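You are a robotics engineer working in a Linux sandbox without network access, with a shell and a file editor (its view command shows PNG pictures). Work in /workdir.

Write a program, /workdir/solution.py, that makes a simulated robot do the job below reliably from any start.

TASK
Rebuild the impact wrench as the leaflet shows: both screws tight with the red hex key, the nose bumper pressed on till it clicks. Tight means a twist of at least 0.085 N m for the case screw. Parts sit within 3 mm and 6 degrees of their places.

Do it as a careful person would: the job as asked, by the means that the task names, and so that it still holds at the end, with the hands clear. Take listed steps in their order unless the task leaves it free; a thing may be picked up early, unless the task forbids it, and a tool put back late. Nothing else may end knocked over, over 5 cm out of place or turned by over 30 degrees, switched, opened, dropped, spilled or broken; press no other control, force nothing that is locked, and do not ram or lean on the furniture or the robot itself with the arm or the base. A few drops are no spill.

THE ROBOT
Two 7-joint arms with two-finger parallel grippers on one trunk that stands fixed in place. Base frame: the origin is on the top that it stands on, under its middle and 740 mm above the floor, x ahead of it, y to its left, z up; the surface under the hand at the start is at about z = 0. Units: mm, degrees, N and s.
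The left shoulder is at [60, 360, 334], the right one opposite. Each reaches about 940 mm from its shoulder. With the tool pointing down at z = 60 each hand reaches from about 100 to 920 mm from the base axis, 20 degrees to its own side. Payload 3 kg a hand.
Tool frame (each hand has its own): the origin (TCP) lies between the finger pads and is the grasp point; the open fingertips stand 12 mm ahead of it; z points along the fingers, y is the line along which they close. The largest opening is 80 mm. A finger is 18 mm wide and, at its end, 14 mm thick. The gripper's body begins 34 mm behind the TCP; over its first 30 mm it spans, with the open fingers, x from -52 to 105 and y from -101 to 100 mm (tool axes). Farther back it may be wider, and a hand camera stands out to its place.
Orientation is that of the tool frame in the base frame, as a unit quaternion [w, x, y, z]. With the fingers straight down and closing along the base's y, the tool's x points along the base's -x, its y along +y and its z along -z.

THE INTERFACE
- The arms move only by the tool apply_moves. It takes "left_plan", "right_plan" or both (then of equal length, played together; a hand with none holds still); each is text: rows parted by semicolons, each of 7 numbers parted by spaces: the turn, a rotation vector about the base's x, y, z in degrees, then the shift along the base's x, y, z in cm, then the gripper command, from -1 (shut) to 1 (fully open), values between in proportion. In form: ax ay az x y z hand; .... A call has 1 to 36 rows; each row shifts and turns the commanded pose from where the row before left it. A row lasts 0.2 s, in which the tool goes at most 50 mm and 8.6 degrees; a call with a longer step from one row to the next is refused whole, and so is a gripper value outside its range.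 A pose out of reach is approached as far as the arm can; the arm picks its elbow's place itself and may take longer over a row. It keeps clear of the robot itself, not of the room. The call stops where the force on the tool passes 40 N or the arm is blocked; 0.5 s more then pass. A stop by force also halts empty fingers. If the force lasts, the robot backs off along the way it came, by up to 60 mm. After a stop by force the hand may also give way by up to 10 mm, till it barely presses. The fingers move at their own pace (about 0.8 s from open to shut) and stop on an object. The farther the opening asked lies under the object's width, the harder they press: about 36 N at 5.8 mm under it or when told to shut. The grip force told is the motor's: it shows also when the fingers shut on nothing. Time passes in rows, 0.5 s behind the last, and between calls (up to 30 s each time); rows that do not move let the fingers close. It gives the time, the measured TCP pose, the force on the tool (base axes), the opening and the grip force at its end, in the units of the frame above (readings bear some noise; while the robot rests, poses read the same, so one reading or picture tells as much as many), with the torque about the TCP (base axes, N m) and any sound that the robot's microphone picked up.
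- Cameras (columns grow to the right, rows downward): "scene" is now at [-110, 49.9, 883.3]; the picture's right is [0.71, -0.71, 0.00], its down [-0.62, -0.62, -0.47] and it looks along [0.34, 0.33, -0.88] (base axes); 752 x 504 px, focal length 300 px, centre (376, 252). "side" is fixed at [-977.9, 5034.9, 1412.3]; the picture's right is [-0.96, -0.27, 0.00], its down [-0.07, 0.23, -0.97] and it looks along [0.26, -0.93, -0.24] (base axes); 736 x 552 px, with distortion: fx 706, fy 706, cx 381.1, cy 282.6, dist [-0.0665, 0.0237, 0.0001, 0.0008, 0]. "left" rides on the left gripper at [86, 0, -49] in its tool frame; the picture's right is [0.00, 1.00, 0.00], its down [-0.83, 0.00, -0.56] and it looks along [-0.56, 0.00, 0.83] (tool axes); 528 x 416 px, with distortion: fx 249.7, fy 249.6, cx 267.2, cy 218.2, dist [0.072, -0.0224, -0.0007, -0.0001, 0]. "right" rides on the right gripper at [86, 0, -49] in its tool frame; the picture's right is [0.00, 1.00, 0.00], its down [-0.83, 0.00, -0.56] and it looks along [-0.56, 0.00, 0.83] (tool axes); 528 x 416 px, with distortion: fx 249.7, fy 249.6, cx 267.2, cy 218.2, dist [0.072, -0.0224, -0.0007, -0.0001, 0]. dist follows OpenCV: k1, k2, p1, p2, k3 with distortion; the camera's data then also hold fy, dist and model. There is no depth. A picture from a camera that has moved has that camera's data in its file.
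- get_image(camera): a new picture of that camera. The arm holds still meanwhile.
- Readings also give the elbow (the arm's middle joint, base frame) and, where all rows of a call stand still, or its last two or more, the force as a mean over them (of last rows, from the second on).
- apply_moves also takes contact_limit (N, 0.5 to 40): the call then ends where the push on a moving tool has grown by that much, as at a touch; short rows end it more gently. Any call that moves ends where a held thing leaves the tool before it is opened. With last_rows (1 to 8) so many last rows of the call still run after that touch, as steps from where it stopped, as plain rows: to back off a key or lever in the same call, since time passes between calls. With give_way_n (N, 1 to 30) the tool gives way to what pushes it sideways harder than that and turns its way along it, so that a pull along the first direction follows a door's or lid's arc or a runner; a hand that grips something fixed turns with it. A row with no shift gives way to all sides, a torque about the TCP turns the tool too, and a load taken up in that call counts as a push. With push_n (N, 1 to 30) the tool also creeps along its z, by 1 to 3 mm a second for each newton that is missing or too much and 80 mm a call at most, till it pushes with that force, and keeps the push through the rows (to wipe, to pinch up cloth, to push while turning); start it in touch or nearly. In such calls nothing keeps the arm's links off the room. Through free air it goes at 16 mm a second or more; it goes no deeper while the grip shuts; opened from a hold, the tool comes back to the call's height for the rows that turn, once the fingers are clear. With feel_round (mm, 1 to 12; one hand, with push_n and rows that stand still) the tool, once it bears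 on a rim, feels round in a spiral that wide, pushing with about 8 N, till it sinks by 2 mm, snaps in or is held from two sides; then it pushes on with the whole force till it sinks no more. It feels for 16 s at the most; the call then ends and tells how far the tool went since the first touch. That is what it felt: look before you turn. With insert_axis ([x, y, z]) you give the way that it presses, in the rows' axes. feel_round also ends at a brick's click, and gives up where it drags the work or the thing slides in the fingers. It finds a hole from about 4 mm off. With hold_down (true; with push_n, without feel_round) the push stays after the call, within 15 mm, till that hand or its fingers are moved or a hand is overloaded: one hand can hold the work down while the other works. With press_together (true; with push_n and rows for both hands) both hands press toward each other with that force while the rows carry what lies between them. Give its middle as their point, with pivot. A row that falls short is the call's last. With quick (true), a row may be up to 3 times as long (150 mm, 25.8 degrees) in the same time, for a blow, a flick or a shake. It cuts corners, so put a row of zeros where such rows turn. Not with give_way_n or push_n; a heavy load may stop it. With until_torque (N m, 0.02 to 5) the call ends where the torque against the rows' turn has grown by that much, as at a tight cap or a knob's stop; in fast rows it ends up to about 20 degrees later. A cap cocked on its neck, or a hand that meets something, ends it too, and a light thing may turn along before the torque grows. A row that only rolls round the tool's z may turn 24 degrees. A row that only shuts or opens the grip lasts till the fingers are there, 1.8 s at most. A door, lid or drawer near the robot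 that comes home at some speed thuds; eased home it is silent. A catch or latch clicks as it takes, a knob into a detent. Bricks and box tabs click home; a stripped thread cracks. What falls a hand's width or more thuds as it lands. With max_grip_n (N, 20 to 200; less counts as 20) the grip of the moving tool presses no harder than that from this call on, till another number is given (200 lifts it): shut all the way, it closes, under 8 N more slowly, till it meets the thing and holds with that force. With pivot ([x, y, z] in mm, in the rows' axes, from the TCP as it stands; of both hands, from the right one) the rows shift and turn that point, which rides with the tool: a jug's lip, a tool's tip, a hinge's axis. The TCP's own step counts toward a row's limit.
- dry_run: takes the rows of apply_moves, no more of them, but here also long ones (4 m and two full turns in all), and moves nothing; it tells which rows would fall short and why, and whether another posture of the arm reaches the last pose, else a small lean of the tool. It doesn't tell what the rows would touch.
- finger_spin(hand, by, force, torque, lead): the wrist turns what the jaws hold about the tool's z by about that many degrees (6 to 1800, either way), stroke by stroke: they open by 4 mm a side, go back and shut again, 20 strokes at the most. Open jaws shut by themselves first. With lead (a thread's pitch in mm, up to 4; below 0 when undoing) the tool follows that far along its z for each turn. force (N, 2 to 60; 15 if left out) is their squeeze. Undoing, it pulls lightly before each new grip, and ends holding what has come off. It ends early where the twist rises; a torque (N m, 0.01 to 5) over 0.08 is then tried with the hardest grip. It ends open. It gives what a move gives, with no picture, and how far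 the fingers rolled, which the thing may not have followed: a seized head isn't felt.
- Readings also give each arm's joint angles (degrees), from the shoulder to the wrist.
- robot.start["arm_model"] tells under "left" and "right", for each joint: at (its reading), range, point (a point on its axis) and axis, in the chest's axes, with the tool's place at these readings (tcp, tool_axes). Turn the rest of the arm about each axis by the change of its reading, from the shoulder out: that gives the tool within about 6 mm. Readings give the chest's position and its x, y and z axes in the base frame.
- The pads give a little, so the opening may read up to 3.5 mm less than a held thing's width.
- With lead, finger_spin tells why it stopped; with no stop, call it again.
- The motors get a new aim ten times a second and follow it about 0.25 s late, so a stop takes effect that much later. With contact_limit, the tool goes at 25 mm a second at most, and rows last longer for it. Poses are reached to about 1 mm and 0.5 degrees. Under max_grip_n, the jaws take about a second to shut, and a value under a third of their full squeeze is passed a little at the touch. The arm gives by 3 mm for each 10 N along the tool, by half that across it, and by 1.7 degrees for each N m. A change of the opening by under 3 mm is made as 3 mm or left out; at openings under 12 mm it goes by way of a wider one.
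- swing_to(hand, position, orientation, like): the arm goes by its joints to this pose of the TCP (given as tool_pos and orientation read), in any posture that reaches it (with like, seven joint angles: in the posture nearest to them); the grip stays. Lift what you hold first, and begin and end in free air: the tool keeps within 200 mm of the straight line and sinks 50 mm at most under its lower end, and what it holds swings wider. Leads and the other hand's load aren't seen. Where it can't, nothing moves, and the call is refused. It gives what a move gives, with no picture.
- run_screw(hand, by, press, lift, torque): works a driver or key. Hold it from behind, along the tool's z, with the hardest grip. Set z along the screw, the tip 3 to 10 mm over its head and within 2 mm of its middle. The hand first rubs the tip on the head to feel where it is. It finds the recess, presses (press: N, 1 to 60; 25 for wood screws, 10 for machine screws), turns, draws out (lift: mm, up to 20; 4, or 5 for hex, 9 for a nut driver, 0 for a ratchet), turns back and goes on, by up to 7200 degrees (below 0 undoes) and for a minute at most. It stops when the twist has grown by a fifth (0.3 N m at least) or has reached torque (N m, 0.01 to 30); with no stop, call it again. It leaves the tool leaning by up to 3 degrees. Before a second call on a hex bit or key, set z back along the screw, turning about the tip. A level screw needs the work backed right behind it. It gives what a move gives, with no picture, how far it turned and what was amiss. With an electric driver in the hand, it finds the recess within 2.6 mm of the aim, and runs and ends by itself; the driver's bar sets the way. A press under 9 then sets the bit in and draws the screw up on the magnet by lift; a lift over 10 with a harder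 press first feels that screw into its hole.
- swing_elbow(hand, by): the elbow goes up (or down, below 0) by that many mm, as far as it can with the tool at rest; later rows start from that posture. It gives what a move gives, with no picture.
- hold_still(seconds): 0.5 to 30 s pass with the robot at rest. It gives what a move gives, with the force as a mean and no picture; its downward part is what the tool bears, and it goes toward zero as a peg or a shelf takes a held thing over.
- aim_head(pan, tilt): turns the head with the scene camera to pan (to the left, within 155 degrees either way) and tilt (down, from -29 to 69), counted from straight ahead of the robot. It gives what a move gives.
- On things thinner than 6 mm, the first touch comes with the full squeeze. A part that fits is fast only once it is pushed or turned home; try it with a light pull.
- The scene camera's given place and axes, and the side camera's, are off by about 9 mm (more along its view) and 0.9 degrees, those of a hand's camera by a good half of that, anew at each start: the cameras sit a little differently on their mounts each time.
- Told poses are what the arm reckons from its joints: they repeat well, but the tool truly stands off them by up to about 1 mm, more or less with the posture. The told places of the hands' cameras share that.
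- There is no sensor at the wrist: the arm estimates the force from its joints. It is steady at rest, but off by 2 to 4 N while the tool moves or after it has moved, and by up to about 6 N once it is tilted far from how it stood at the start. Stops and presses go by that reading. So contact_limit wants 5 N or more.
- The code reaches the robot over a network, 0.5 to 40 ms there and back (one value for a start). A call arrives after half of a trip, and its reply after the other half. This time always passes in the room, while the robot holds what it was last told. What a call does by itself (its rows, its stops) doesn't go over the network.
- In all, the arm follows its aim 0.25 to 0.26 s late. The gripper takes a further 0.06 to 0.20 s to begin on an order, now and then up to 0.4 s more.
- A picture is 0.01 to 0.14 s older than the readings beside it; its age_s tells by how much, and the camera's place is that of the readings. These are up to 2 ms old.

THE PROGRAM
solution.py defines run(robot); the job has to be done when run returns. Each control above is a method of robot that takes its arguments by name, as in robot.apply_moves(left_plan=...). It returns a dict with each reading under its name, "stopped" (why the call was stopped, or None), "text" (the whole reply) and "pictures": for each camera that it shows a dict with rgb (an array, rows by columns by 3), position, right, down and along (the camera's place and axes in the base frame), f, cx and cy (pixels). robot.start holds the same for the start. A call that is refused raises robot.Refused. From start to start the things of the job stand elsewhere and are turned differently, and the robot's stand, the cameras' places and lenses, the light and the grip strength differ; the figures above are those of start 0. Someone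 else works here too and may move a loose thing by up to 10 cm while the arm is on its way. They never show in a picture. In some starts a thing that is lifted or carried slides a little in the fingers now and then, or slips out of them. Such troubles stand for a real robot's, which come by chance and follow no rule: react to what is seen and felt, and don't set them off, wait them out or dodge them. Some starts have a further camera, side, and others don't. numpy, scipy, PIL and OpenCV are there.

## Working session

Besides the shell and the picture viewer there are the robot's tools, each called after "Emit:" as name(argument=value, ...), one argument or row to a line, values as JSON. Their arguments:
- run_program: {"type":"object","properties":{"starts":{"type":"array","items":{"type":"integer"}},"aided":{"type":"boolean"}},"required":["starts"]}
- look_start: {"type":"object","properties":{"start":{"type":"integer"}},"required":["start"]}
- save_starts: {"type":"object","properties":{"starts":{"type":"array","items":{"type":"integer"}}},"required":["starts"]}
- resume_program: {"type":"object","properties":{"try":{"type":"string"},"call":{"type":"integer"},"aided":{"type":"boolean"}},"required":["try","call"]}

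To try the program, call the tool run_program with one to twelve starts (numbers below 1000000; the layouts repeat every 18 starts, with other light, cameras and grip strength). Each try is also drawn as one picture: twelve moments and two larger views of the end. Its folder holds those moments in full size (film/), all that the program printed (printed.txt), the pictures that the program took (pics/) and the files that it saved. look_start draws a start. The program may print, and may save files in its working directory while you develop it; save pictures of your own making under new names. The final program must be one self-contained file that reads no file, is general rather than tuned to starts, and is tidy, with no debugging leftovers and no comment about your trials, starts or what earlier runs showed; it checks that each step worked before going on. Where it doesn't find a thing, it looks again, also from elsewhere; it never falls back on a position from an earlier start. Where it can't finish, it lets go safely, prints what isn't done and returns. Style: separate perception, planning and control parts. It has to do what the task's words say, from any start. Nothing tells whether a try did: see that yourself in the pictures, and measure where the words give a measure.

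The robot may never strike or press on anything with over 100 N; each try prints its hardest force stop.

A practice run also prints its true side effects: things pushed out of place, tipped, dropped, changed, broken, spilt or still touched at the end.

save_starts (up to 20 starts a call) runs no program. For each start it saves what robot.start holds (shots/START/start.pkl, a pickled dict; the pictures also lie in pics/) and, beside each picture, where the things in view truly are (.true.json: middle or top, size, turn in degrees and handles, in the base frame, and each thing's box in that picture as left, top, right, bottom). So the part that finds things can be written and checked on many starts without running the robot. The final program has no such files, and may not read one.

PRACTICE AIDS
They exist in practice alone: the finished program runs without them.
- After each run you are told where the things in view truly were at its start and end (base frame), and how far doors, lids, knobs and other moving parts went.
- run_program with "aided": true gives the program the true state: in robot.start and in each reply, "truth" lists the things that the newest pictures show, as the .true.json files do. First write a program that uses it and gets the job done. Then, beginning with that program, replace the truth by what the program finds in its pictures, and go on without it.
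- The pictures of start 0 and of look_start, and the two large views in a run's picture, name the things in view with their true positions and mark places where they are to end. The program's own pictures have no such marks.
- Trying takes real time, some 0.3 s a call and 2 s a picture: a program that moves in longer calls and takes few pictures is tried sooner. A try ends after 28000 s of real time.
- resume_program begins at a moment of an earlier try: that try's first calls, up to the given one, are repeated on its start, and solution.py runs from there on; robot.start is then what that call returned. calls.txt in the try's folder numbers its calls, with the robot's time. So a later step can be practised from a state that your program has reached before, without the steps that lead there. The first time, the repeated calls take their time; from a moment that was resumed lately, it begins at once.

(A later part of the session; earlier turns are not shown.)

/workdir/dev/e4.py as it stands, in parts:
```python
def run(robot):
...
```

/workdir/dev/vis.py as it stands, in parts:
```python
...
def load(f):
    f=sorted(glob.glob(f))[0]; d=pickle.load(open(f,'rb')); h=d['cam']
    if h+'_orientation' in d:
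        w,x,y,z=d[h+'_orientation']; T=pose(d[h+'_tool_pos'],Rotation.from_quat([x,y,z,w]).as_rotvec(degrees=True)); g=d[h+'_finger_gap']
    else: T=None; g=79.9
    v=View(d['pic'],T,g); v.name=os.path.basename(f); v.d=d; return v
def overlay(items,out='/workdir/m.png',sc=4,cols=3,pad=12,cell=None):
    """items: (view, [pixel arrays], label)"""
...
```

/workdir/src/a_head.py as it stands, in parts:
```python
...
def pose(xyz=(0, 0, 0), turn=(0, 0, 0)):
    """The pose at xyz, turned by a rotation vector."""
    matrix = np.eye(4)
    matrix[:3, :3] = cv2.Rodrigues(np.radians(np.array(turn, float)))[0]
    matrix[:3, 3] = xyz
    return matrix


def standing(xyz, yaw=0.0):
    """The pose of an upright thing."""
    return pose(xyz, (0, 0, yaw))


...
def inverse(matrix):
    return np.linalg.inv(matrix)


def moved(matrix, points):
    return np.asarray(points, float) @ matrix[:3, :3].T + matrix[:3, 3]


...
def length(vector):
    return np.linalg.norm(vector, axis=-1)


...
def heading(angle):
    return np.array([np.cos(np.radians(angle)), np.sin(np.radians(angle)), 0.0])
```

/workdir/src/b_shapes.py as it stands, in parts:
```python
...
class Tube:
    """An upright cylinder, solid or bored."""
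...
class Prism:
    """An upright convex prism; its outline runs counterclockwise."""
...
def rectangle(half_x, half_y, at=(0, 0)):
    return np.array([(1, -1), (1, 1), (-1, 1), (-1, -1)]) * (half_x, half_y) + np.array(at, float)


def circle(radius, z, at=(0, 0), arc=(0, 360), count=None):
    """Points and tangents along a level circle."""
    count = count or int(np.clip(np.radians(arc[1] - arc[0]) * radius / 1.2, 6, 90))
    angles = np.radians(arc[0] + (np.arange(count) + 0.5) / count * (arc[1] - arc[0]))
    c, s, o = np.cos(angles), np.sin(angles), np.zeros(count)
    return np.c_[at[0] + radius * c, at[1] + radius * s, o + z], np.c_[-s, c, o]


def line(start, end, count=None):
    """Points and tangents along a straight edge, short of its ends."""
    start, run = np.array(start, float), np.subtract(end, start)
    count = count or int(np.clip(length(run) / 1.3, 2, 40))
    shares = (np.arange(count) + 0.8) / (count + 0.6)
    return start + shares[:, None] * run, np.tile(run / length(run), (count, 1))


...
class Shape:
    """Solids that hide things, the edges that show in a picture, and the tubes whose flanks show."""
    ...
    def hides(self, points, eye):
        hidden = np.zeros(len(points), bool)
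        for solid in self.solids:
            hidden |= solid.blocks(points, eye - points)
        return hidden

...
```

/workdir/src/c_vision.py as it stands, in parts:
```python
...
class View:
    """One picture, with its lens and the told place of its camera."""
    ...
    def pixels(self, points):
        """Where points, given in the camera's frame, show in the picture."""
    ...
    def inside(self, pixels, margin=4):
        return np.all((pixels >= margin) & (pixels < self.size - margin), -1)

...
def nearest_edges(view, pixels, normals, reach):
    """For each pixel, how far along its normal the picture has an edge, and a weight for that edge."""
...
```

```bash
cd /workdir && cat dev/vis.py dev/mont.py dev/crop.py dev/t4.py dev/lib0.py; ls runs/004* runs/005* runs/007*; cat shots/2/pics/000_scene.true.json | head -150
```

```text
import pickle,glob,json,time,os,sys
def load(f):
    f=sorted(glob.glob(f))[0]; d=pickle.load(open(f,'rb')); h=d['cam']
    if h+'_orientation' in d:
        w,x,y,z=d[h+'_orientation']; T=pose(d[h+'_tool_pos'],Rotation.from_quat([x,y,z,w]).as_rotvec(degrees=True)); g=d[h+'_finger_gap']
    else: T=None; g=79.9
    v=View(d['pic'],T,g); v.name=os.path.basename(f); v.d=d; return v
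def overlay(items,out='/workdir/m.png',sc=4,cols=3,pad=12,cell=None):
    """items: (view, [pixel arrays], label)"""
    ims=[]
    for v,pxs,label in items:
        P=np.concatenate(pxs) if len(pxs) and sum(map(len,pxs)) else np.array([[0,0],v.size-1.])
        lo=np.maximum(P.min(0)-pad,0).astype(int); hi=np.minimum(P.max(0)+pad,v.size).astype(int)
        k=sc if cell is None else cell/max(hi-lo)
        im=v.rgb[lo[1]:hi[1],lo[0]:hi[0],::-1]; im=(255*(im/255)**0.75).astype(np.uint8)
        im=cv2.resize(im,None,fx=k,fy=k,interpolation=cv2.INTER_CUBIC)
        for j,px in enumerate(pxs):
            for p in (px-lo+0.5)*k-0.5: cv2.circle(im,tuple(int(c) for c in np.round(p*8)),8,[(0,0,255),(0,255,0),(255,255,0),(255,0,255)][j%4],-1,cv2.LINE_AA,3)
        if v.size[0]==528: im=np.ascontiguousarray(im[::-1,::-1])
        cv2.putText(im,label,(3,14),0,.45,(0,255,255)); ims.append(im)
    H=max(i.shape[0] for i in ims);W=max(i.shape[1] for i in ims); cols=min(cols,len(ims))
    M=np.zeros((H*((len(ims)+cols-1)//cols),W*cols,3),np.uint8)
    for k,i in enumerate(ims): M[(k//cols)*H:(k//cols)*H+i.shape[0],(k%cols)*W:(k%cols)*W+i.shape[1]]=i
    cv2.imwrite(out,M)
np.set_printoptions(precision=2,suppress=True,linewidth=170)
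import sys,pickle,numpy as np,cv2
# mont.py out scale cols files...
out,sc,cols=sys.argv[1],float(sys.argv[2]),int(sys.argv[3])
ims=[]
for f in sys.argv[4:]:
    if f.endswith('pkl'): im=pickle.load(open(f,'rb'))['pic']['rgb'][...,::-1]
    else: im=cv2.imread(f)
    if im.shape[1]==528: im=im[::-1,::-1]
    im=cv2.resize(np.ascontiguousarray(im),None,fx=sc,fy=sc,interpolation=cv2.INTER_CUBIC)
    cv2.putText(im,f.split('/')[-1],(4,16),0,0.5,(0,255,255),1)
    ims.append(im)
H=max(i.shape[0] for i in ims);W=max(i.shape[1] for i in ims)
M=np.zeros((H*((len(ims)+cols-1)//cols),W*cols,3),np.uint8)
for k,i in enumerate(ims): M[(k//cols)*H:(k//cols)*H+i.shape[0],(k%cols)*W:(k%cols)*W+i.shape[1]]=i
cv2.imwrite(out,M)
import sys,pickle,numpy as np,cv2
# crop.py out scale cols file:x0,y0,x1,y1 ...   (raw picture coordinates, with ticks)
out,sc,cols=sys.argv[1],int(sys.argv[2]),int(sys.argv[3])
ims=[]
for a in sys.argv[4:]:
    f,b=a.split(':'); import glob; f=glob.glob(f)[0]; x0,y0,x1,y1=map(int,b.split(','))
    im=pickle.load(open(f,'rb'))['pic']['rgb'][...,::-1] if f.endswith('pkl') else cv2.imread(f)
    im=im[y0:y1,x0:x1].astype(np.float32); im=(255*(im/255)**0.75).astype(np.uint8)
    im=cv2.resize(im,None,fx=sc,fy=sc,interpolation=cv2.INTER_CUBIC)
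    for x in range((x0+19)//20*20,x1,20): X=int((x-x0+.5)*sc); cv2.line(im,(X,0),(X,8),(0,255,255)); cv2.putText(im,str(x),(X-12,20),0,.4,(0,255,255))
    for y in range((y0+19)//20*20,y1,20): Y=int((y-y0+.5)*sc); cv2.line(im,(0,Y),(8,Y),(0,255,255)); cv2.putText(im,str(y),(10,Y+4),0,.4,(0,255,255))
    ims.append(im)
H=max(i.shape[0] for i in ims);W=max(i.shape[1] for i in ims)
M=np.zeros((H*((len(ims)+cols-1)//cols),W*cols,3),np.uint8)
for k,i in enumerate(ims): M[(k//cols)*H:(k//cols)*H+i.shape[0],(k%cols)*W:(k%cols)*W+i.shape[1]]=i
cv2.imwrite(out,M)
for f in ('src/a_head.py','src/b_shapes.py','src/c_vision.py','dev/vis.py'): exec(open('/workdir/'+f).read())
M=[]
for f in sorted(glob.glob('runs/007_start2/*.pkl'))[1:]:
    v=load(f); M.append(inverse(v.tool)@v.told)
M=np.array(M); print(M.mean(0),M.std(0)[:3,3], np.degrees(np.arctan2(-M[:,0,2],M[:,2,2])).mean())
# manual bundle adjustment from the two plate holes
def plate(R=34.5,r=9,d=42,hole=3.7):
    a=np.degrees(np.arccos((R-r)/d)); e=[circle(R,0,arc=(-90+a,90-a)),circle(R,0,arc=(90+a,270-a))]
    for s in (90,270):
        at=d*heading(s)[:2]; e+=[circle(r,0,at,arc=(s-a,s+a)),circle(hole,-0.4,at)]
        for k in (a,-a): e.append(line(R*heading(s+k),d*heading(s)+r*heading(s+k)))
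    return Shape([Tube(5,0,10)],e)
S=plate()
V=[load('runs/007_start2/%03d*'%i) for i in (4,7,10,11,13,16,19)]+[load('runs/004_start2/%03d*'%i) for i in (11,12)]
items=[]
for v in V:
    s=Sighting(v,S,lambda x,v=v: inverse(v.told)@standing(x))
    items.append((v,[s.edges([290,0,70])[1],s.edges([286,0,70])[1]],v.name))
overlay(items,cell=500)
import numpy as np, cv2, pickle, os, json, time
from scipy.spatial.transform import Rotation as Rot
CAMP=np.array([86.,0,-49]); 
DOWN=np.array([[-1.,0,0],[0,1,0],[0,0,-1]])
def Rz(a): return Rot.from_euler('z',a,degrees=True).as_matrix()
def Ry(a): return Rot.from_euler('y',a,degrees=True).as_matrix()
def Rx(a): return Rot.from_euler('x',a,degrees=True).as_matrix()
def q2R(q): return Rot.from_quat([q[1],q[2],q[3],q[0]]).as_matrix()
class Bot:
    def __init__(s,robot):
        s.r=robot; s.last=robot.start; s.g={'left':1.,'right':1.}; s.n=0
    def pose(s,h): return np.array(s.last[h+'_tool_pos']), q2R(s.last[h+'_orientation'])
    def rows(s,h,p,R,step=45,rstep=8):
        p0,R0=s.pose(h); d=np.array(p,float)-p0; w=Rot.from_matrix(R@R0.T).as_rotvec(degrees=True)
        n=int(max(1,np.ceil(np.linalg.norm(d)/step),np.ceil(np.linalg.norm(w)/rstep)))
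        return [list(w/n)+list(d/n/10)+[s.g[h]]]*n
    def play(s,h,rows,**k):
        for i in range(0,len(rows),36):
            s.last=s.r.apply_moves(**{h+'_plan':'; '.join(' '.join('%.4f'%v for v in r) for r in rows[i:i+36])},**k)
            if s.last['stopped']: print('STOP',s.last['stopped']); break
        return s.last
    def go(s,h,p,R=None,step=45,**k):
        if R is None: R=s.pose(h)[1]
        s.play(h,s.rows(h,p,R,step),**k)
        e=s.pose(h)[0]-p
        if np.linalg.norm(e)>2: print('go err',h,p,e)
        return s.last
    def camgo(s,h,c,R): return s.go(h,np.array(c)-R@CAMP,R)
    def pic(s,cam,name=None):
        r=s.r.get_image(camera=cam); p=r['pictures'][cam]
        s.n+=1
        d={k:v for k,v in r.items() if k!='pictures'}; d['pic']=p; d['cam']=cam
        pickle.dump(d,open('%03d_%s.pkl'%(s.n,name or cam),'wb'))
        return p
runs/004_start2:
001_gear_top.pkl
002_gear_obl.pkl
003_anvil_top.pkl
004_anvil_obl.pkl
005_spindle_top.pkl
006_spindle_obl.pkl
007_hammer_top.pkl
008_hammer_obl.pkl
009_seat_top.pkl
010_seat_obl.pkl
011_plate_top.pkl
012_plate_obl.pkl
013_plate_top.pkl
014_plate_obl.pkl
015_case_top.pkl
016_case_obl.pkl
017_bumper_top.pkl
018_bumper_obl.pkl
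calls.txt
film
film.png
pics
printed.txt
solution.py

runs/005_start2:
001_leaf.pkl
002_leaf.pkl
003_leaf.pkl
004_leaf.pkl
005_leaf.pkl
006_leaf.pkl
007_leaf.pkl
008_leaf.pkl
009_leaf.pkl
010_leaf.pkl
011_leaf.pkl
012_leaf.pkl
013_hand.pkl
014_hand.pkl
015_hand.pkl
016_hand.pkl
017_fing.pkl
018_fing.pkl
019_hand.pkl
020_fing.pkl
021_fing.pkl
022_scene.pkl
calls.txt
film
film.png
pics
printed.txt
solution.py

runs/007_start2:
001_scene.pkl
002_gear_hover.pkl
003_gear_grasp.pkl
004_gear_held.pkl
005_gear_entry.pkl
006_gear_in.pkl
007_gear_done.pkl
008_gear_hover.pkl
009_gear_grasp.pkl
010_gear_held.pkl
011_gear_entry.pkl
012_gear_in.pkl
013_gear_done.pkl
014_gear_hover.pkl
015_gear_grasp.pkl
016_gear_held.pkl
017_gear_entry.pkl
018_gear_in.pkl
019_gear_done.pkl
020_spindle_hover.pkl
021_spindle_grasp.pkl
022_spindle_held.pkl
023_spindle_entry.pkl
024_spindle_in.pkl
025_spindle_done.pkl
026_seat_hover.pkl
027_seat_grasp.pkl
calls.txt
film
film.png
pics
printed.txt
solution.py
{"time_s": 0.0, "things": [{"name": "planet gear", "centre": [488.0, 207.0, 5.0], "size": [17.0, 17.0, 10.0], "yaw": 170.0, "tilt": 0, "foot_top_z": [0.0, 10.0], "box": [336, 181, 343, 188]}, {"name": "planet gear", "centre": [204.0, -68.0, 5.0], "size": [17.0, 17.0, 10.0], "yaw": -76.0, "tilt": 0, "foot_top_z": [0.0, 10.0], "box": [426, 294, 434, 303]}, {"name": "planet gear", "centre": [524.0, 251.0, 5.0], "size": [17.0, 17.0, 10.0], "yaw": -5.0, "tilt": 0, "foot_top_z": [0.0, 10.0], "box": [322, 168, 329, 175]}, {"name": "ring gear spindle", "centre": [336.0, 144.0, 34.0], "size": [54.0, 54.0, 68.0], "yaw": -145.0, "tilt": 0, "foot_top_z": [0.0, 68.0], "box": [341, 224, 362, 248]}, {"name": "spring seat", "centre": [157.0, 127.0, 6.0], "size": [36.0, 36.0, 12.0], "yaw": 157.0, "tilt": 0, "foot_top_z":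 [0.0, 12.0], "box": [338, 298, 353, 313]}, {"name": "hammer spring", "centre": [102.0, 217.0, 11.0], "size": [33.0, 33.0, 22.0], "yaw": -16.0, "tilt": 0, "foot_top_z": [0.0, 22.0], "box": [294, 314, 310, 329]}, {"name": "striking hammer", "centre": [296.0, 279.0, 13.0], "size": [52.0, 52.0, 26.0], "yaw": 177.0, "tilt": 0, "foot_top_z": [0.0, 27.0], "box": [285, 231, 307, 254]}, {"name": "square drive anvil", "centre": [506.0, 84.0, 25.0], "size": [22.0, 47.0, 49.0], "yaw": 147.0, "tilt": 0, "foot_top_z": [0.0, 49.0], "box": [377, 173, 393, 192]}, {"name": "thrust washer", "centre": [290.0, -125.0, 14.0], "size": [36.0, 36.0, 3.0], "yaw": -90.0, "tilt": 0, "foot_top_z": [12.0, 15.0], "box": [449, 261, 464, 275]}, {"name": "hammer case", "centre": [379.0, -139.0, 46.0], "size": [97.0, 62.0, 91.0], "yaw": -172.0, "tilt": 0, "foot_top_z": [0.0, 91.0], "box": [452, 210, 483, 256]}, {"name": "case screw", "centre": [225.0, -185.0, 40.0], "size": [10.0, 10.0, 72.0], "yaw": -90.0, "tilt": 0, "foot_top_z": [4.0, 76.0], "box": [482, 286, 489, 294]}, {"name": "case screw", "centre": [225.0, -235.0, 40.0], "size": [10.0, 10.0, 72.0], "yaw": -90.0, "tilt": 0, "foot_top_z": [4.0, 76.0], "box": [504, 289, 512, 297]}, {"name": "nose bumper", "centre": [349.0, -284.0, 6.0], "size": [43.0, 43.0, 12.0], "yaw": -13.0, "tilt": 0, "foot_top_z": [0.0, 13.0], "box": [512, 247, 531, 265]}, {"name": "leaflet", "centre": [648.0, -86.0, 133.0], "size": [420.0, 193.0, 265.0], "yaw": -91.0, "tilt": 0, "foot_top_z": [0.0, 265.0], "box": [373, 48, 566, 190]}, {"name": "red hex key", "centre": [225.0, -310.0, 62.0], "size": [78.0, 15.0, 116.0], "yaw": 0.0, "tilt": 0, "foot_top_z": [4.0, 120.0], "box": [538, 273, 557, 310]}]}
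```

```bash
cd /workdir && python3 dev/mont.py m1.png 1.2 3 runs/004_start2/0{01,02,03,04,05,06,07,08,09,10,11,12}*.pkl && cat runs/007_start2/printed.txt | cut -c1-330 | head -70
```

```text
  swing 63.0 t 3.2 dq [-9.5  0.   9.6  0.   0.   0.   0. ] dp [ 0.9 -0.8 -0.2]  time: 3.2 | tool_pos: [340.8, 843.8, 389.0] | orientation: [0.0, 0.002, 1.0, -0.001] | contact_force: [1.4, 0.0, 0.3] | wrist_torque: [0.14, 0.19, -0.04] | finger_gap: 79.9 | finger_force: 0.1 | joint angles: [-9.5, 0.0, -50.4, 110.0, 0.0, 70.0, -60.
  swing 78.0 t 3.3 dq [-25.7   0.1  25.7  -0.1   0.2   0.    0. ] dp [0.6 0.2 0.2]  time: 6.5 | tool_pos: [340.5, -844.4, 389.4] | orientation: [0.001, 0.0, 1.0, 0.001] | contact_force: [0.7, 1.5, 0.2] | wrist_torque: [-0.07, 0.04, -0.03] | finger_gap: 79.9 | finger_force: 0.0 | joint angles: [-25.7, 0.1, -34.3, 109.9, 0.2, 70.0
PICK planet gear [488.  207.   13.5]
  best (np.float64(0.1723355239290989), 'left', 270, array([ 18.9,  13.7,   0.7, 145.9,  -0.4,  20.4, -70. ]), np.float64(27.09845502265513))
  swing 51.0 t 3.1 dq [ 0.2 -0.1 -0.3 -0.1  0.   0.2  0. ] dp [0.8 0.7 1. ]  
  down [ 0.2 -0.3  0. ] [0.  0.3 0.2] [ 18.7  26.    0.7 142.8  -0.7  11.5 -69.8]
  settled [ 0.  -0.1  0. ] [ 0.  -0.2  0.1]
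  shut time: 15.8 | tool_pos: [487.9, 206.9, 13.4] | orientation: [0.001, 0.707, 0.708, 0.001] | contact_force: [1.5, 1.1, -0.9] | mean force: [1.59, 1.42, -0.75] | wrist_torque: [-0.31, 0.11, -0.09] | finger_gap: 16.3 | finger_force: 36.0 | joint angles: [19.2, 26.0, 0.3, 143.1, -1.0, 10.8, -69.4]
  up time: 17.1 | tool_pos: [487.5, 206.6, 84.2] | orientation: [0.001, 0.707, 0.708, 0.001] | contact_force: [0.0, 1.3, -2.3] | wrist_torque: [-0.24, -0.05, -0.03] | finger_gap: 16.3 | finger_force: 36.0 | joint angles: [18.4, 13.5, 1.2, 146.0, -1.0, 20.4, -69.4]
PUT planet gear [304.    0.   85.5]
  best (np.float64(0.15454641336820477), 'left', 0, array([ 55. ,   4.7,   0.9, 150. ,  -0.2,  25.3,  56. ]), np.float64(38.5))
  swing 125.0 t 3.7 dq [-2.6  0.1  2.4 -0.1 -0.1 -0.  -0.4] dp [ 0.4  0.3 -0.8]  
  truth {'name': 'planet gear', 'centre': [304.0, -1.0, 114.0], 'size': [17.0, 17.0, 10.0], 'yaw': -100.0, 'tilt': 0, 'foot_top_z': [109.0, 119.0]} [304.4  -0.5 122.3]
  in [-0.2 -0.3  9.8] time: 27.8 | tool_pos: [303.8, -0.3, 95.3] | orientation: [-0.002, -0.001, 1.0, 0.0] | contact_force: [1.0, -0.5, 1.1] | wrist_torque: [-0.04, 0.09, -0.08] | finger_gap: 16.3 | finger_force: 36.0 | joint angles: [52.2, 9.6, 3.4, 149.6, -1.1, 20.9, 56.7] | stopped in row 7 (left hand): the force on the tool 
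  truth {'name': 'planet gear', 'centre': [303.0, 0.0, 87.0], 'size': [17.0, 17.0, 10.0], 'yaw': -100.0, 'tilt': 0, 'foot_top_z': [82.0, 92.0]}
  truth {'name': 'planet gear', 'centre': [369.0, 0.0, 54.0], 'size': [17.0, 17.0, 10.0], 'yaw': -84.0, 'tilt': 180, 'foot_top_z': [49.0, 59.0]}
PICK planet gear [204.  -68.   13.5]
  best (np.float64(35.23232118930714), 'left', 60, array([   6.5,   28.5,   57.8,  142.7,  -50.6,   31.5, -193. ]), np.float64(10.514194407025961))
  swing 19.0 t 1.4 dq [-0.9 -0.1  0.7  0.   0.3 -0.1 -0.4] dp [0.7 0.7 0.2]  
  swing 261.0 t 6.8 dq [ 1.4  3.  -1.3 -0.5 -4.   1.8  2.9] dp [ 0.4  0.1 -0. ]  
  swing 38.0 t 1.7 dq [-0.6  0.4  0.4 -0.1 -1.1  0.1  0.9] dp [ 0.2 -0.1  0.1]  
  down [ 0.3 -0.1 -0.4] [ 0.   0.2 -0.2] [  17.7   38.8   43.5  137.6  -65.6   28.1 -183.1]
  settled [-0.1  0.1  0.1] [-0.4 -0.2 -0.4]
  shut time: 48.9 | tool_pos: [204.1, -68.1, 13.6] | orientation: [-0.002, -0.5, 0.866, -0.003] | contact_force: [1.2, 0.1, -1.5] | mean force: [1.06, 0.27, -1.32] | wrist_torque: [-0.06, 0.03, -0.04] | finger_gap: 16.0 | finger_force: 36.1 | joint angles: [17.8, 38.5, 43.3, 137.8, -66.2, 27.4, -182.4]
  up time: 50.9 | tool_pos: [204.0, -69.0, 83.2] | orientation: [-0.001, -0.499, 0.866, 0.0] | contact_force: [0.4, -0.6, -0.3] | wrist_torque: [0.04, -0.12, -0.16] | finger_gap: 16.0 | finger_force: 35.8 | joint angles: [5.9, 29.3, 58.4, 142.4, -51.5, 31.9, -192.6]
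PUT planet gear [283.   12.1  85.5]
  best (np.float64(3.6568921208273104), 'left', 120, array([  80. ,    2. ,  -22.3,  154. ,    1.9,   24.2, -184. ]), np.float64(38.5))
  swing 15.0 t 1.2 dq [-0.2  0.4  0.1 -0.2 -0.6  0.3  0.5] dp [-0.1 -0.2  0.1]  
  swing 97.0 t 3.4 dq [-3.2  0.2  3.3 -0.2  0.8  0.2 -0.4] dp [ 0.1 -0.4  0.2]  
  swing 9.0 t 1.0 dq [-3.3  0.3  3.3 -0.2 -0.1  0.   0.1] dp [ 0.  -0.4 -1.2]  
  truth {'name': 'planet gear', 'centre': [283.0, 12.0, 114.0], 'size': [17.0, 17.0, 10.0], 'yaw': -16.0, 'tilt': 1, 'foot_top_z': [109.0, 119.0]} [282.9  12.2 122.7]
  in [ 0.4 -0.2 10.4] time: 62.7 | tool_pos: [283.4, 11.9, 95.9] | orientation: [0.001, 0.866, -0.5, 0.0] | contact_force: [0.0, -0.9, 0.4] | wrist_torque: [-0.05, -0.09, -0.11] | finger_gap: 16.3 | finger_force: 36.1 | joint angles: [80.8, 7.6, -21.7, 153.6, 8.7, 19.5, -189.0] | stopped in row 6 (left hand): the force on the to
  truth {'name': 'planet gear', 'centre': [283.0, 11.0, 87.0], 'size': [17.0, 17.0, 10.0], 'yaw': -16.0, 'tilt': 1, 'foot_top_z': [82.0, 92.0]}
  truth {'name': 'planet gear', 'centre': [294.0, 12.0, 79.0], 'size': [17.0, 17.0, 10.0], 'yaw': -60.0, 'tilt': 90, 'foot_top_z': [68.0, 89.0]}
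PICK planet gear [524.  251.   13.5]
  best (np.float64(0.39177270141465204), 'left', 90, array([ 11.6,  16.1,   1.5, 141.7,  -1.1,  22.2, 104. ]), np.float64(27.432334330346766))
  swing 286.0 t 7.7 dq [ 2.2 -0.  -2.  -0.2  1.   0.5 -0.7] dp [ 0.  -0.5  0.7]  
  down [ 0.8 -0.9  0.1] [0.2 0.4 0.4] [ 14.3  27.9  -0.8 138.5   1.   14.  103. ]
  settled [ 0.   0.  -0.1] [-0.2 -0.2 -0.1]
  shut time: 80.8 | tool_pos: [524.1, 251.0, 13.4] | orientation: [0.002, -0.707, 0.708, 0.001] | contact_force: [-0.9, 1.1, -0.1] | mean force: [-0.86, 1.24, -0.35] | wrist_torque: [-0.11, -0.15, -0.14] | finger_gap: 16.3 | finger_force: 36.1 | joint angles: [14.6, 27.7, -1.1, 139.0, 0.7, 13.2, 102.8]
  up time: 82.3 | tool_pos: [523.4, 251.3, 83.7] | orientation: [-0.003, -0.706, 0.708, -0.001] | contact_force: [-0.5, 0.6, -1.0] | wrist_torque: [-0.02, -0.06, 0.06] | finger_gap: 16.3 | finger_force: 35.8 | joint angles: [14.5, 16.0, -1.1, 141.7, 1.7, 22.3, 101.7]
PUT planet gear [283.  -12.1  85.5]
  best (np.float64(0.10577474230275642), 'left', 240, array([ 59.7,   4.5,  -0.6, 150.2,   0.1,  25.3, -61. ]), np.float64(24.403315331431788))
  swing 8.0 t 1.0 dq [ 0.2 -0.  -0.2 -0.1  0.1  0.2  0. ] dp [-0.3 -0.2  0.4]  
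  swing 163.0 t 4.5 dq [-5.4  0.1  5.4 -0.2  0.6  0.2 -0.3] dp [-0.1 -0.8 -0. ]  
  swing 9.0 t 0.9 dq [-5.9  0.3  5.7 -0.2 -1.  -0.1  0.9] dp [ 0.4 -0.8 -0.7]  
  truth {'name': 'planet gear', 'centre': [294.0, 12.0, 79.0], 'size': [17.0, 17.0, 10.0], 'yaw': -60.0, 'tilt': 90, 'foot_top_z': [68.0, 89.0]} [283.2 -11.8 122.5]
  in [0.5 0.4 9.9] time: 95.6 | tool_pos: [283.5, -11.7, 95.4] | orientation: [-0.001, 0.865, 0.501, 0.0] | contact_force: [0.8, 2.4, 0.2] | wrist_torque: [-0.3, 0.24, 0.12] | finger_gap: 16.3 | finger_force: 35.8 | joint angles: [59.2, 9.4, -0.2, 149.9, 0.2, 20.8, -60.9] | stopped in row 6 (left hand): the force on the tool cha
  truth {'name': 'planet gear', 'centre': [283.0, -12.0, 87.0], 'size': [17.0, 17.0, 10.0], 'yaw': 145.0, 'tilt': 0, 'foot_top_z': [82.0, 92.0]}
  truth {'name': 'planet gear', 'centre': [286.0, -14.0, 79.0], 'size': [17.0, 17.0, 10.0], 'yaw': 68.0, 'tilt': 90, 'foot_top_z': [68.0, 90.0]}
PICK ring gear spindle [336. 144.  48.]
  best (np.float64(4.864433157289869), 'left', 240, array([ 37.8,  -5.5,   0.3, 165.2,   0.1,  20.3, -82. ]), np.float64(47.11625319730049))
  swing 21.0 t 1.5 dq [ 0.2  0.  -0.2 -0.   0.4 -0.1 -0.2] dp [ 0.1 -0.1 -0.1]  
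  down [-0.6  0.   0.2] [ 0.   0.  -0.3] [ 37.5  10.8   0.4 163.2  -0.5   5.9 -81.8]
  settled [-0.1  0.   0.2] [-0.  -0.   0.2]
  shut time: 107.0 | tool_pos: [336.0, 144.0, 48.1] | orientation: [-0.004, 0.865, 0.502, 0.002] | contact_force: [2.0, -0.7, 1.4] | mean force: [1.6, -0.78, 1.53] | wrist_torque: [0.03, 0.1, -0.04] | finger_gap: 13.9 | finger_force: 35.6 | joint angles: [38.9, 10.9, -1.0, 163.0, -1.4, 6.4, -80.4]
  up time: 108.3 | tool_pos: [336.2, 144.5, 117.6] | orientation: [-0.001, 0.867, 0.498, -0.001] | contact_force: [-0.9, -0.7, -1.3] | wrist_torque: [0.1, -0.33, -0.1] | finger_gap: 13.9 | finger_force: 36.0 | joint angles: [37.2, -5.4, 0.9, 165.1, 0.4, 20.4, -82.6]
PUT ring gear spindle [290.   0. 120.]
  best (np.float64(4.218239413553972), 'left', 240, array([ 31.6,  -2.3,  26.1, 151.1,   2. ,  31. , -64. ]), np.float64(56.002738570814316))
  swing 25.0 t 2.4 dq [ 13.7   0.2 -14.    0.1  -1.1  -0.2   0.7] dp [ 0.3  0.5 -0.6]  
  truth {'name': 'ring gear spindle', 'centre': [290.0, -2.0, 144.0], 'size': [54.0, 54.0, 68.0], 'yaw': -145.0, 'tilt': 0, 'foot_top_z': [110.0, 178.0]} [289.8  -1.6 158.1]
  in [ 0.  -0.3  2.3] time: 119.6 | tool_pos: [290.0, -0.3, 122.3] | orientation: [0.0, 0.866, 0.5, 0.0] | contact_force: [1.9, 0.9, -0.4] | wrist_torque: [-0.38, 0.32, 0.15] | finger_gap: 13.9 | finger_force: 36.1 | joint angles: [45.0, 4.0, 12.1, 151.4, -2.1, 24.7, -61.0] | stopped in row 12 (left hand): the force on the tool 
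  truth {'name': 'ring gear spindle', 'centre': [290.0, 0.0, 108.0], 'size': [54.0, 54.0, 68.0], 'yaw': -145.0, 'tilt': 0, 'foot_top_z': [74.0, 142.0]}
  truth {'name': 'ring gear spindle', 'centre': [290.0, 0.0, 108.0], 'size': [54.0, 54.0, 68.0], 'yaw': -145.0, 'tilt': 0, 'foot_top_z': [74.0, 142.0]}
PICK spring seat [157. 127.  17.]
  best (np.float64(29.785750100488418), 'left', 180, array([ 106.7,   13.3,  -47.8,  153. , -150.8,  -20.4,   32. ]), np.float64(32.46070674158662))
  swing 37.0 t 2.0 dq [-2.4 -0.1  2.4 -0.   0.3 -0.1 -0.3] dp [0.5 0.1 0.5]  
  swing 89.0 t 2.8 dq [-3.1 -0.   3.1 -0.1  0.  -0.2  0.1] dp [-0.1  0.   0.8]  
  swing 27.0 t 1.3 dq [-0.1 -0.3  0.   0.2 -0.   0.3 -0.2] dp [0.2 0.5 0.1]  
  down [-0.3  0.   0.2] [ 0.   0.3 -0.1] [  68.    21.7  -14.4  154.2 -131.3   -7.4    6. ]
```

View /workdir/start0/pics/000_scene.png

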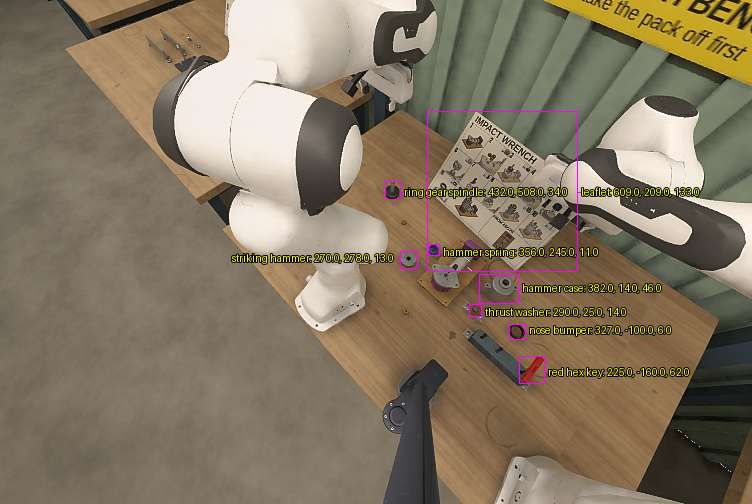

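View /workdir/m1.png

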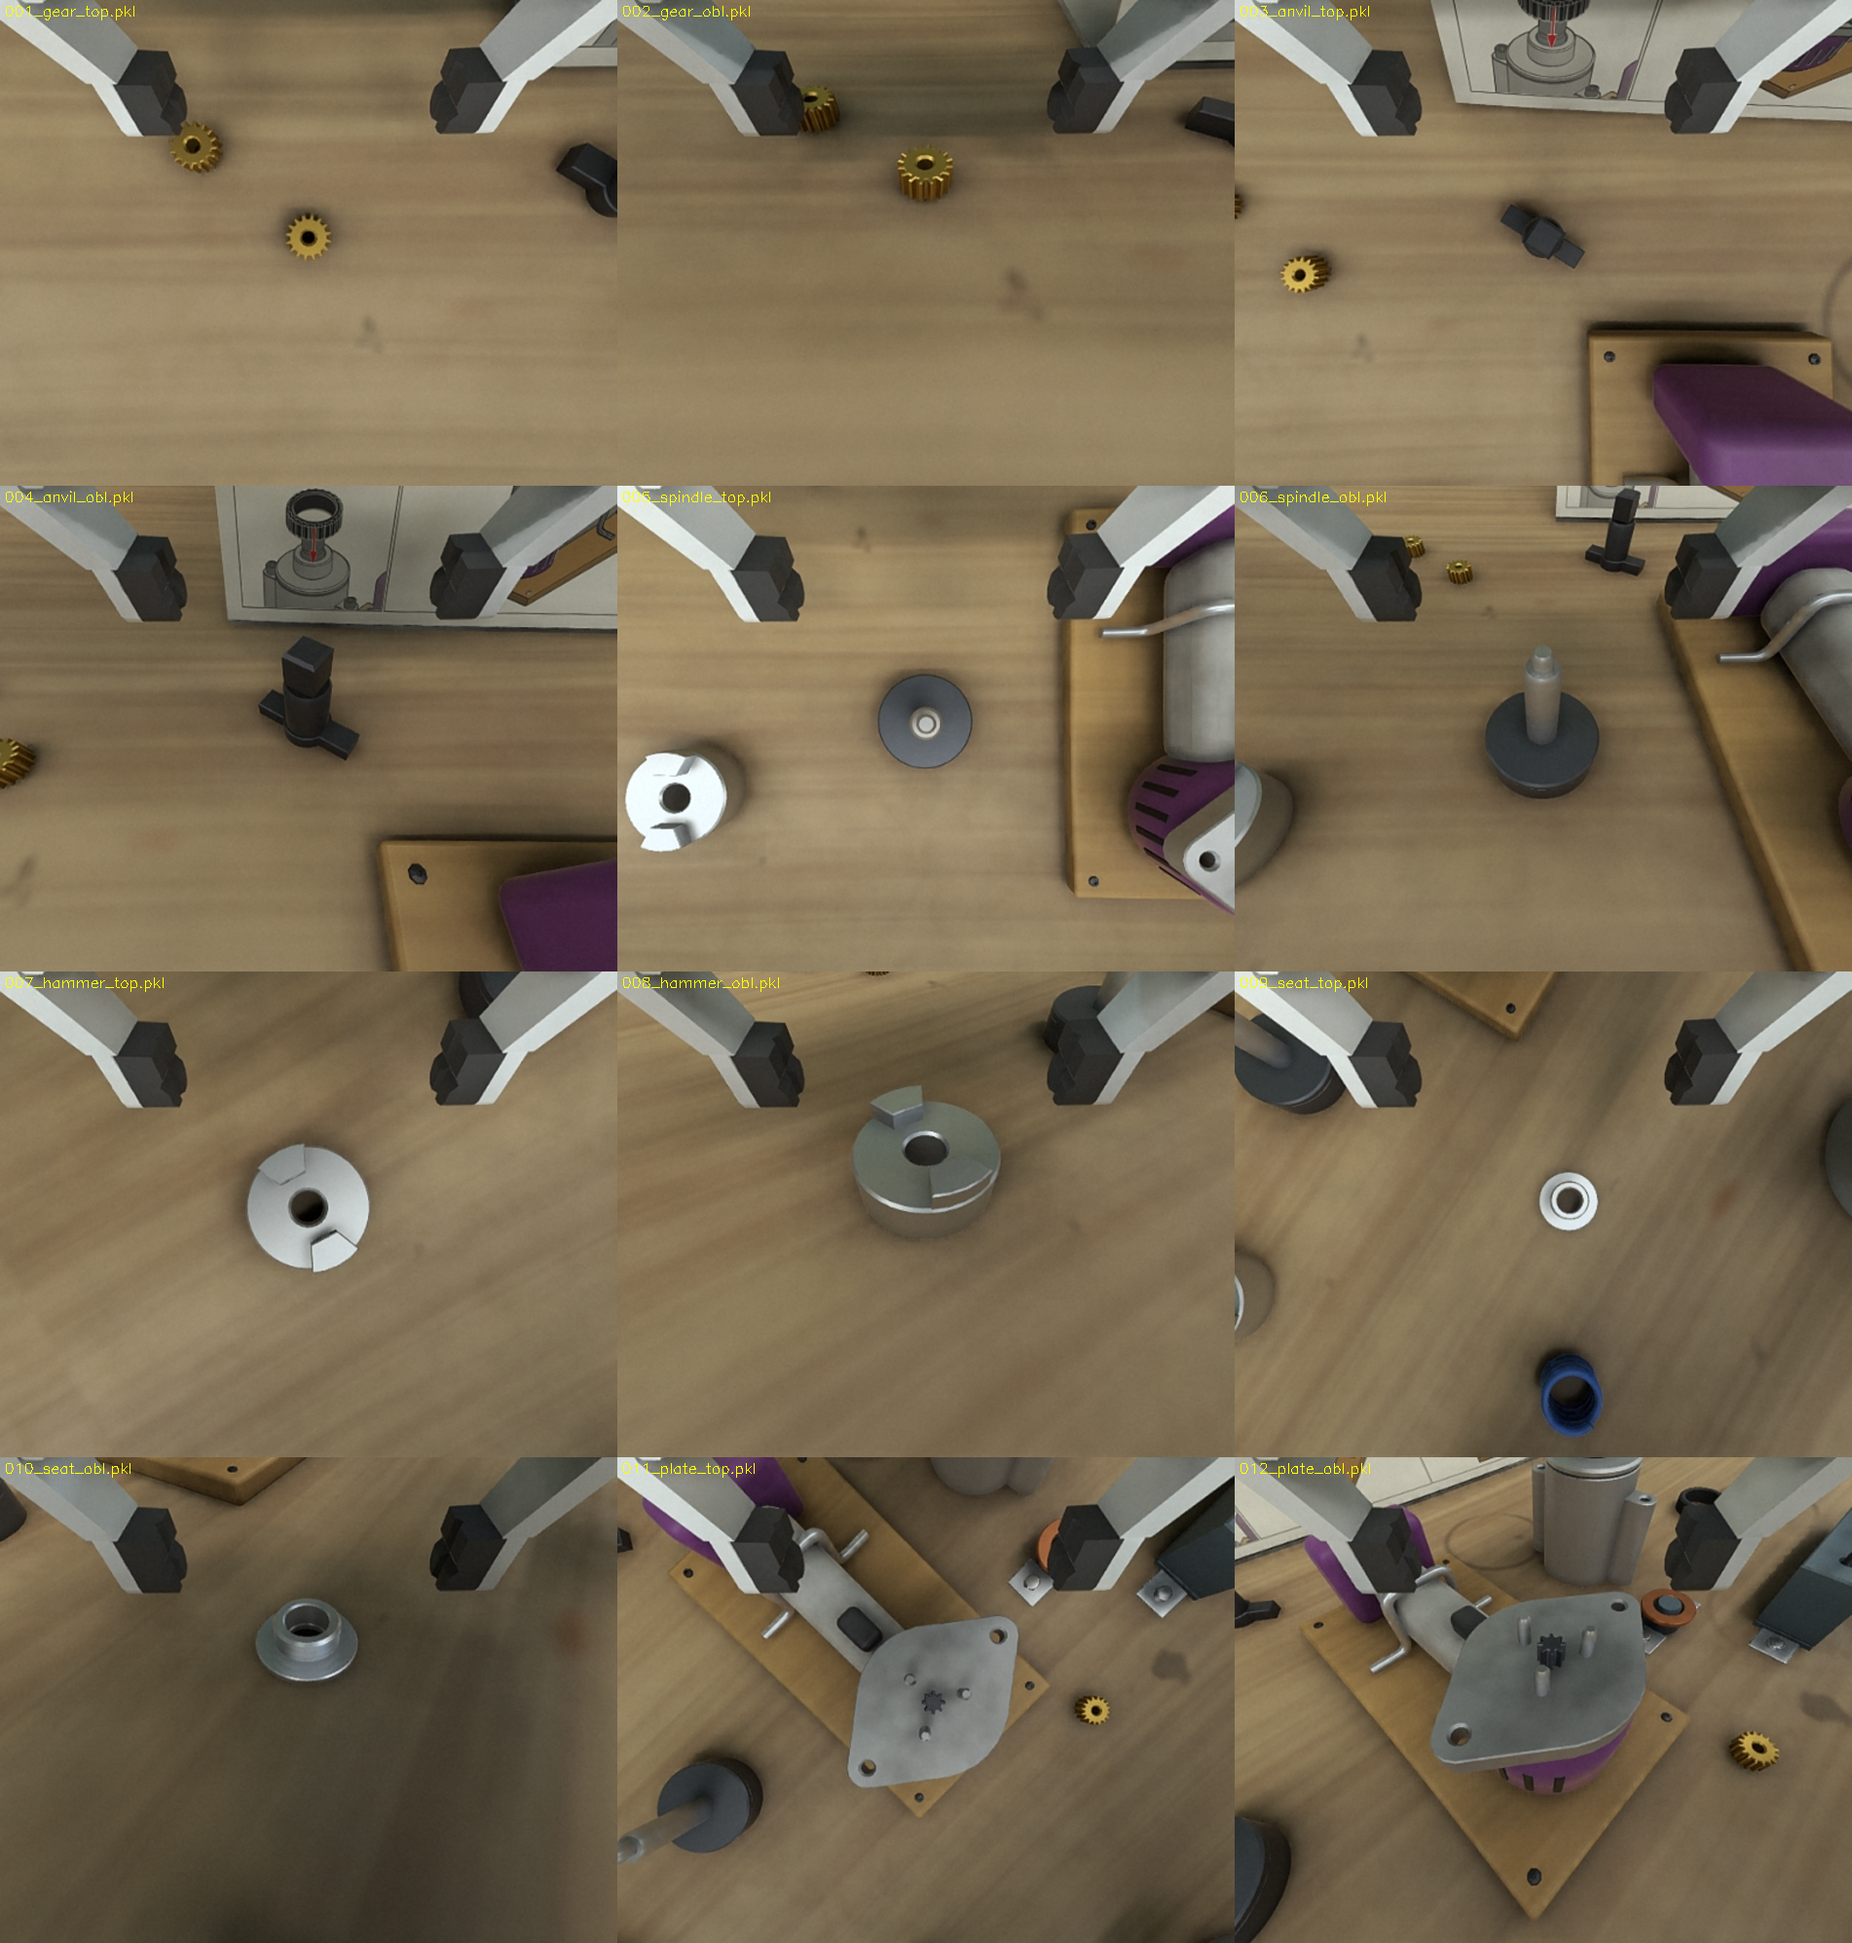

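```bash
cd /workdir && cat > dev/bundle.py <<'EOF'
# general fit: named parameters, parametric shapes
class P(dict):
    __getattr__=dict.__getitem__
def all_edges(shape,eye):
    curves=list(shape.curves)
    for tube in shape.flanks:
        toward=eye[:2]-tube.at
        spread=np.degrees(np.arccos(min(1.0,tube.radius/max(length(toward),1e-6))))
        for side in (spread,-spread):
            foot=tube.at+tube.radius*heading(np.degrees(np.arctan2(toward[1],toward[0]))+side)[:2]
            curves.append(line((*foot,tube.low),(*foot,tube.high)))
    return [np.concatenate(c) for c in zip(*curves)]+[np.repeat(np.arange(len(curves)),[len(c[0]) for c in curves])]
def bundle(obs,par,reaches=(4,3,2,2,1.5,1.5,1.2),show=True,prior=None):
    """obs: (view, fn(p)->(shape, pose in camera), screens fn(p)->[(shape,pose in camera)]); par: name->(value,sigma)"""
    names=list(par); x=np.array([par[n][0] for n in names],float)+1e-4*np.arange(len(names))/len(names); x0=x.copy() if prior is None else np.array([prior.get(n,par[n][0]) for n in names]); K=np.diag([1/par[n][1]**2 for n in names])
    class Spy(dict):
        def __getitem__(s,k): s.used.add(k); return dict.__getitem__(s,k)
        def __getattr__(s,k):
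            if k=='used': raise AttributeError
            return s[k]
    for reach in reaches:
        J=[];O=[];W=[];PX=[]
        for v,fn,scr in obs:
            p=Spy(zip(names,x)); p.used=set(); S,T=fn(p); used=set(p.used); eye=inverse(T)[:3,3]
            pts,tan,own=all_edges(S,eye); ahead=moved(T,pts); px=v.pixels(ahead); run=v.pixels(moved(T,pts+.1*tan))-px
            keep=v.inside(px)&~S.hides(pts,eye)&(ahead[:,2]>20)&(length(run)>0.03*v.focal[0]/np.maximum(ahead[:,2],20))
            for S2,T2 in (scr(p) if scr else []):
                I=inverse(T2); keep&=~S2.hides(moved(I,ahead),I[:3,3])
            n=run[keep,::-1]*(1,-1)/length(run[keep])[:,None]; px=px[keep]; j=np.zeros((len(px),len(x)))
            for i,nm in enumerate(names):
                if nm not in used: continue
                for e in (0.01,-0.01):
                    q=P(zip(names,x)); q[nm]+=e; S1,T1=fn(q); p1=all_edges(S1,inverse(T1)[:3,3])[0]
                    if len(p1)==len(pts): j[:,i]=((v.pixels(moved(T1,p1[keep]))-px)*n).sum(1)/e; break
            o,w=nearest_edges(v,px,n,reach); J.append(j);O.append(o);W.append(w);PX.append((px,n,o,w,own[keep]))
        J,O,W=map(np.concatenate,(J,O,W)); step=np.zeros(len(x))
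        for _ in range(4):
            t=W/(1+((O-J@step)/(0.35*reach))**2)/2; N=J.T@(J*t[:,None])+K; step=np.linalg.solve(N,J.T@(t*O)+K@(x0-x))
        x=x+step
    sd=np.sqrt(np.diag(np.linalg.inv(N)))
    if show:
        print('  '.join('%s=%.2f(%.2f)'%(n,a,b) for n,a,b in zip(names,x,sd)))
        print('match',[round(float((w*np.exp(-o**2)).mean()),2) for _,_,o,w,_ in PX],'rms',np.sqrt((t*(O-J@step)**2).sum()/t.sum()).round(2))
    return P(zip(names,x)),PX
def mountpar(k='c',s=(3,.6)): return {k+a:(0,s[i//3]) for i,a in enumerate(('x','y','z','a','b','c'))}
def cam(v,p,k='c'): return v.told@pose([p[k+a] for a in 'xyz'],[p[k+a] for a in 'abc'])
def items(obs,PX): return [(o[0],[px[(w>.4)&(abs(f)<.8)],px[~((w>.4)&(abs(f)<.8))]][::-1],o[0].name) for o,(px,n,f,w,_) in zip(obs,PX)]
def fingers_shape(gap,grow=1.5):
    h=gap/2; S=[]
    for s in (1,-1):
        S+=[Prism(rectangle(9+grow,8+grow,(0,s*(h+7))),-12,12+grow),Prism(rectangle(11+grow,14+grow,(0,s*(h+14))),-40,-5)]
    return Shape(S,[])
EOF
cat > dev/pre.py <<'EOF'
for f in ('src/a_head.py','src/b_shapes.py','src/c_vision.py','dev/vis.py','dev/bundle.py'): exec(open('/workdir/'+f).read())
EOF
cat > dev/t5.py <<'EOF'
exec(open('/workdir/dev/pre.py').read())
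def plate(R=34.5,r=9,d=42,hole=3.7,pins=None):
    a=np.degrees(np.arccos((R-r)/d)); e=[circle(R,0,arc=(-90+a,90-a),count=40),circle(R,0,arc=(90+a,270-a),count=40)]
    for s in (90,270):
        at=d*heading(s)[:2]; e+=[circle(r,0,at,arc=(s-a,s+a),count=14),circle(hole,-0.4,at,count=20)]
        for k in (a,-a): e.append(line(R*heading(s+k),d*heading(s)+r*heading(s+k),count=20))
    return Shape([Tube(5,0,10)],e)
V=[load('runs/007_start2/%03d*'%i) for i in (4,5,7,10,11,13,16,19)]+[load('runs/004_start2/%03d*'%i) for i in (11,12)]
def scr(v): return lambda p:[(fingers_shape(v.gap),inverse(cam(v,p))@v.tool),(Shape([Tube(10,3,15)],[]) if v.gap<30 else fingers_shape(v.gap),inverse(cam(v,p))@v.tool)]
obs=[(v,lambda p,v=v:(plate(p.R,p.r,p.d,p.h),inverse(cam(v,p))@standing((p.x,p.y,p.z),p.yaw)),scr(v)) for v in V]
par=dict(x=(286,5),y=(0,5),z=(70,5),yaw=(0,1),R=(34.5,.5),r=(9,.5),d=(42,.5),h=(3.7,.5),**mountpar())
p,PX=bundle(obs,par,reaches=(10,10,8,8,6,6,4,3,2,2,1.5,1.5))
overlay(items(obs,PX),cell=460,cols=4)
EOF
python3 dev/t5.py
```

```text
Traceback (most recent call last):
  File "/workdir/dev/t5.py", line 12, in <module>
    p,PX=bundle(obs,par,reaches=(10,10,8,8,6,6,4,3,2,2,1.5,1.5))
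         ~~~~~~^^^^^^^^^^^^^^^^^^^^^^^^^^^^^^^^^^^^^^^^^^^^^^^^^
  File "<string>", line 27, in bundle
  File "/workdir/dev/t5.py", line 9, in <lambda>
    def scr(v): return lambda p:[(fingers_shape(v.gap),inverse(cam(v,p))@v.tool),(Shape([Tube(10,3,15)],[]) if v.gap<30 else fingers_shape(v.gap),inverse(cam(v,p))@v.tool)]
                                                       ~~~~~~~~~~~~~~~~~^~~~~~~
ValueError: matmul: Input operand 1 does not have enough dimensions (has 0, gufunc core with signature (n?,k),(k,m?)->(n?,m?) requires 1)
```

```bash
cd /workdir && python3 - <<'EOF'
s=open('dev/vis.py').read()
s=s.replace("    v=View(d['pic'],T,g);","    v=View(d['pic'],T,g)\n    if T is None and h in('left','right'): v.tool=v.told@inverse(NOMINAL)\n    pass;")
s="NOMINAL=np.array([[0,-.8268,-.5625,86],[1,0,0,0],[0,-.5625,.8268,-49.5],[0,0,0,1.]])\n"+s
open('dev/vis.py','w').write(s)
EOF
python3 dev/t5.py
```

```text
x=284.83(0.03)  y=0.19(0.04)  z=70.14(0.16)  yaw=-0.24(0.37)  R=33.60(0.11)  r=8.76(0.07)  d=40.80(0.14)  h=2.92(0.05)  cx=1.54(0.46)  cy=3.09(0.22)  cz=4.21(0.39)  ca=0.46(0.08)  cb=-0.04(0.22)  cc=0.69(0.31)
match [0.8, 0.86, 0.84, 0.8, 0.76, 0.81, 0.76, 0.8, 0.78, 0.71] rms 0.36
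```

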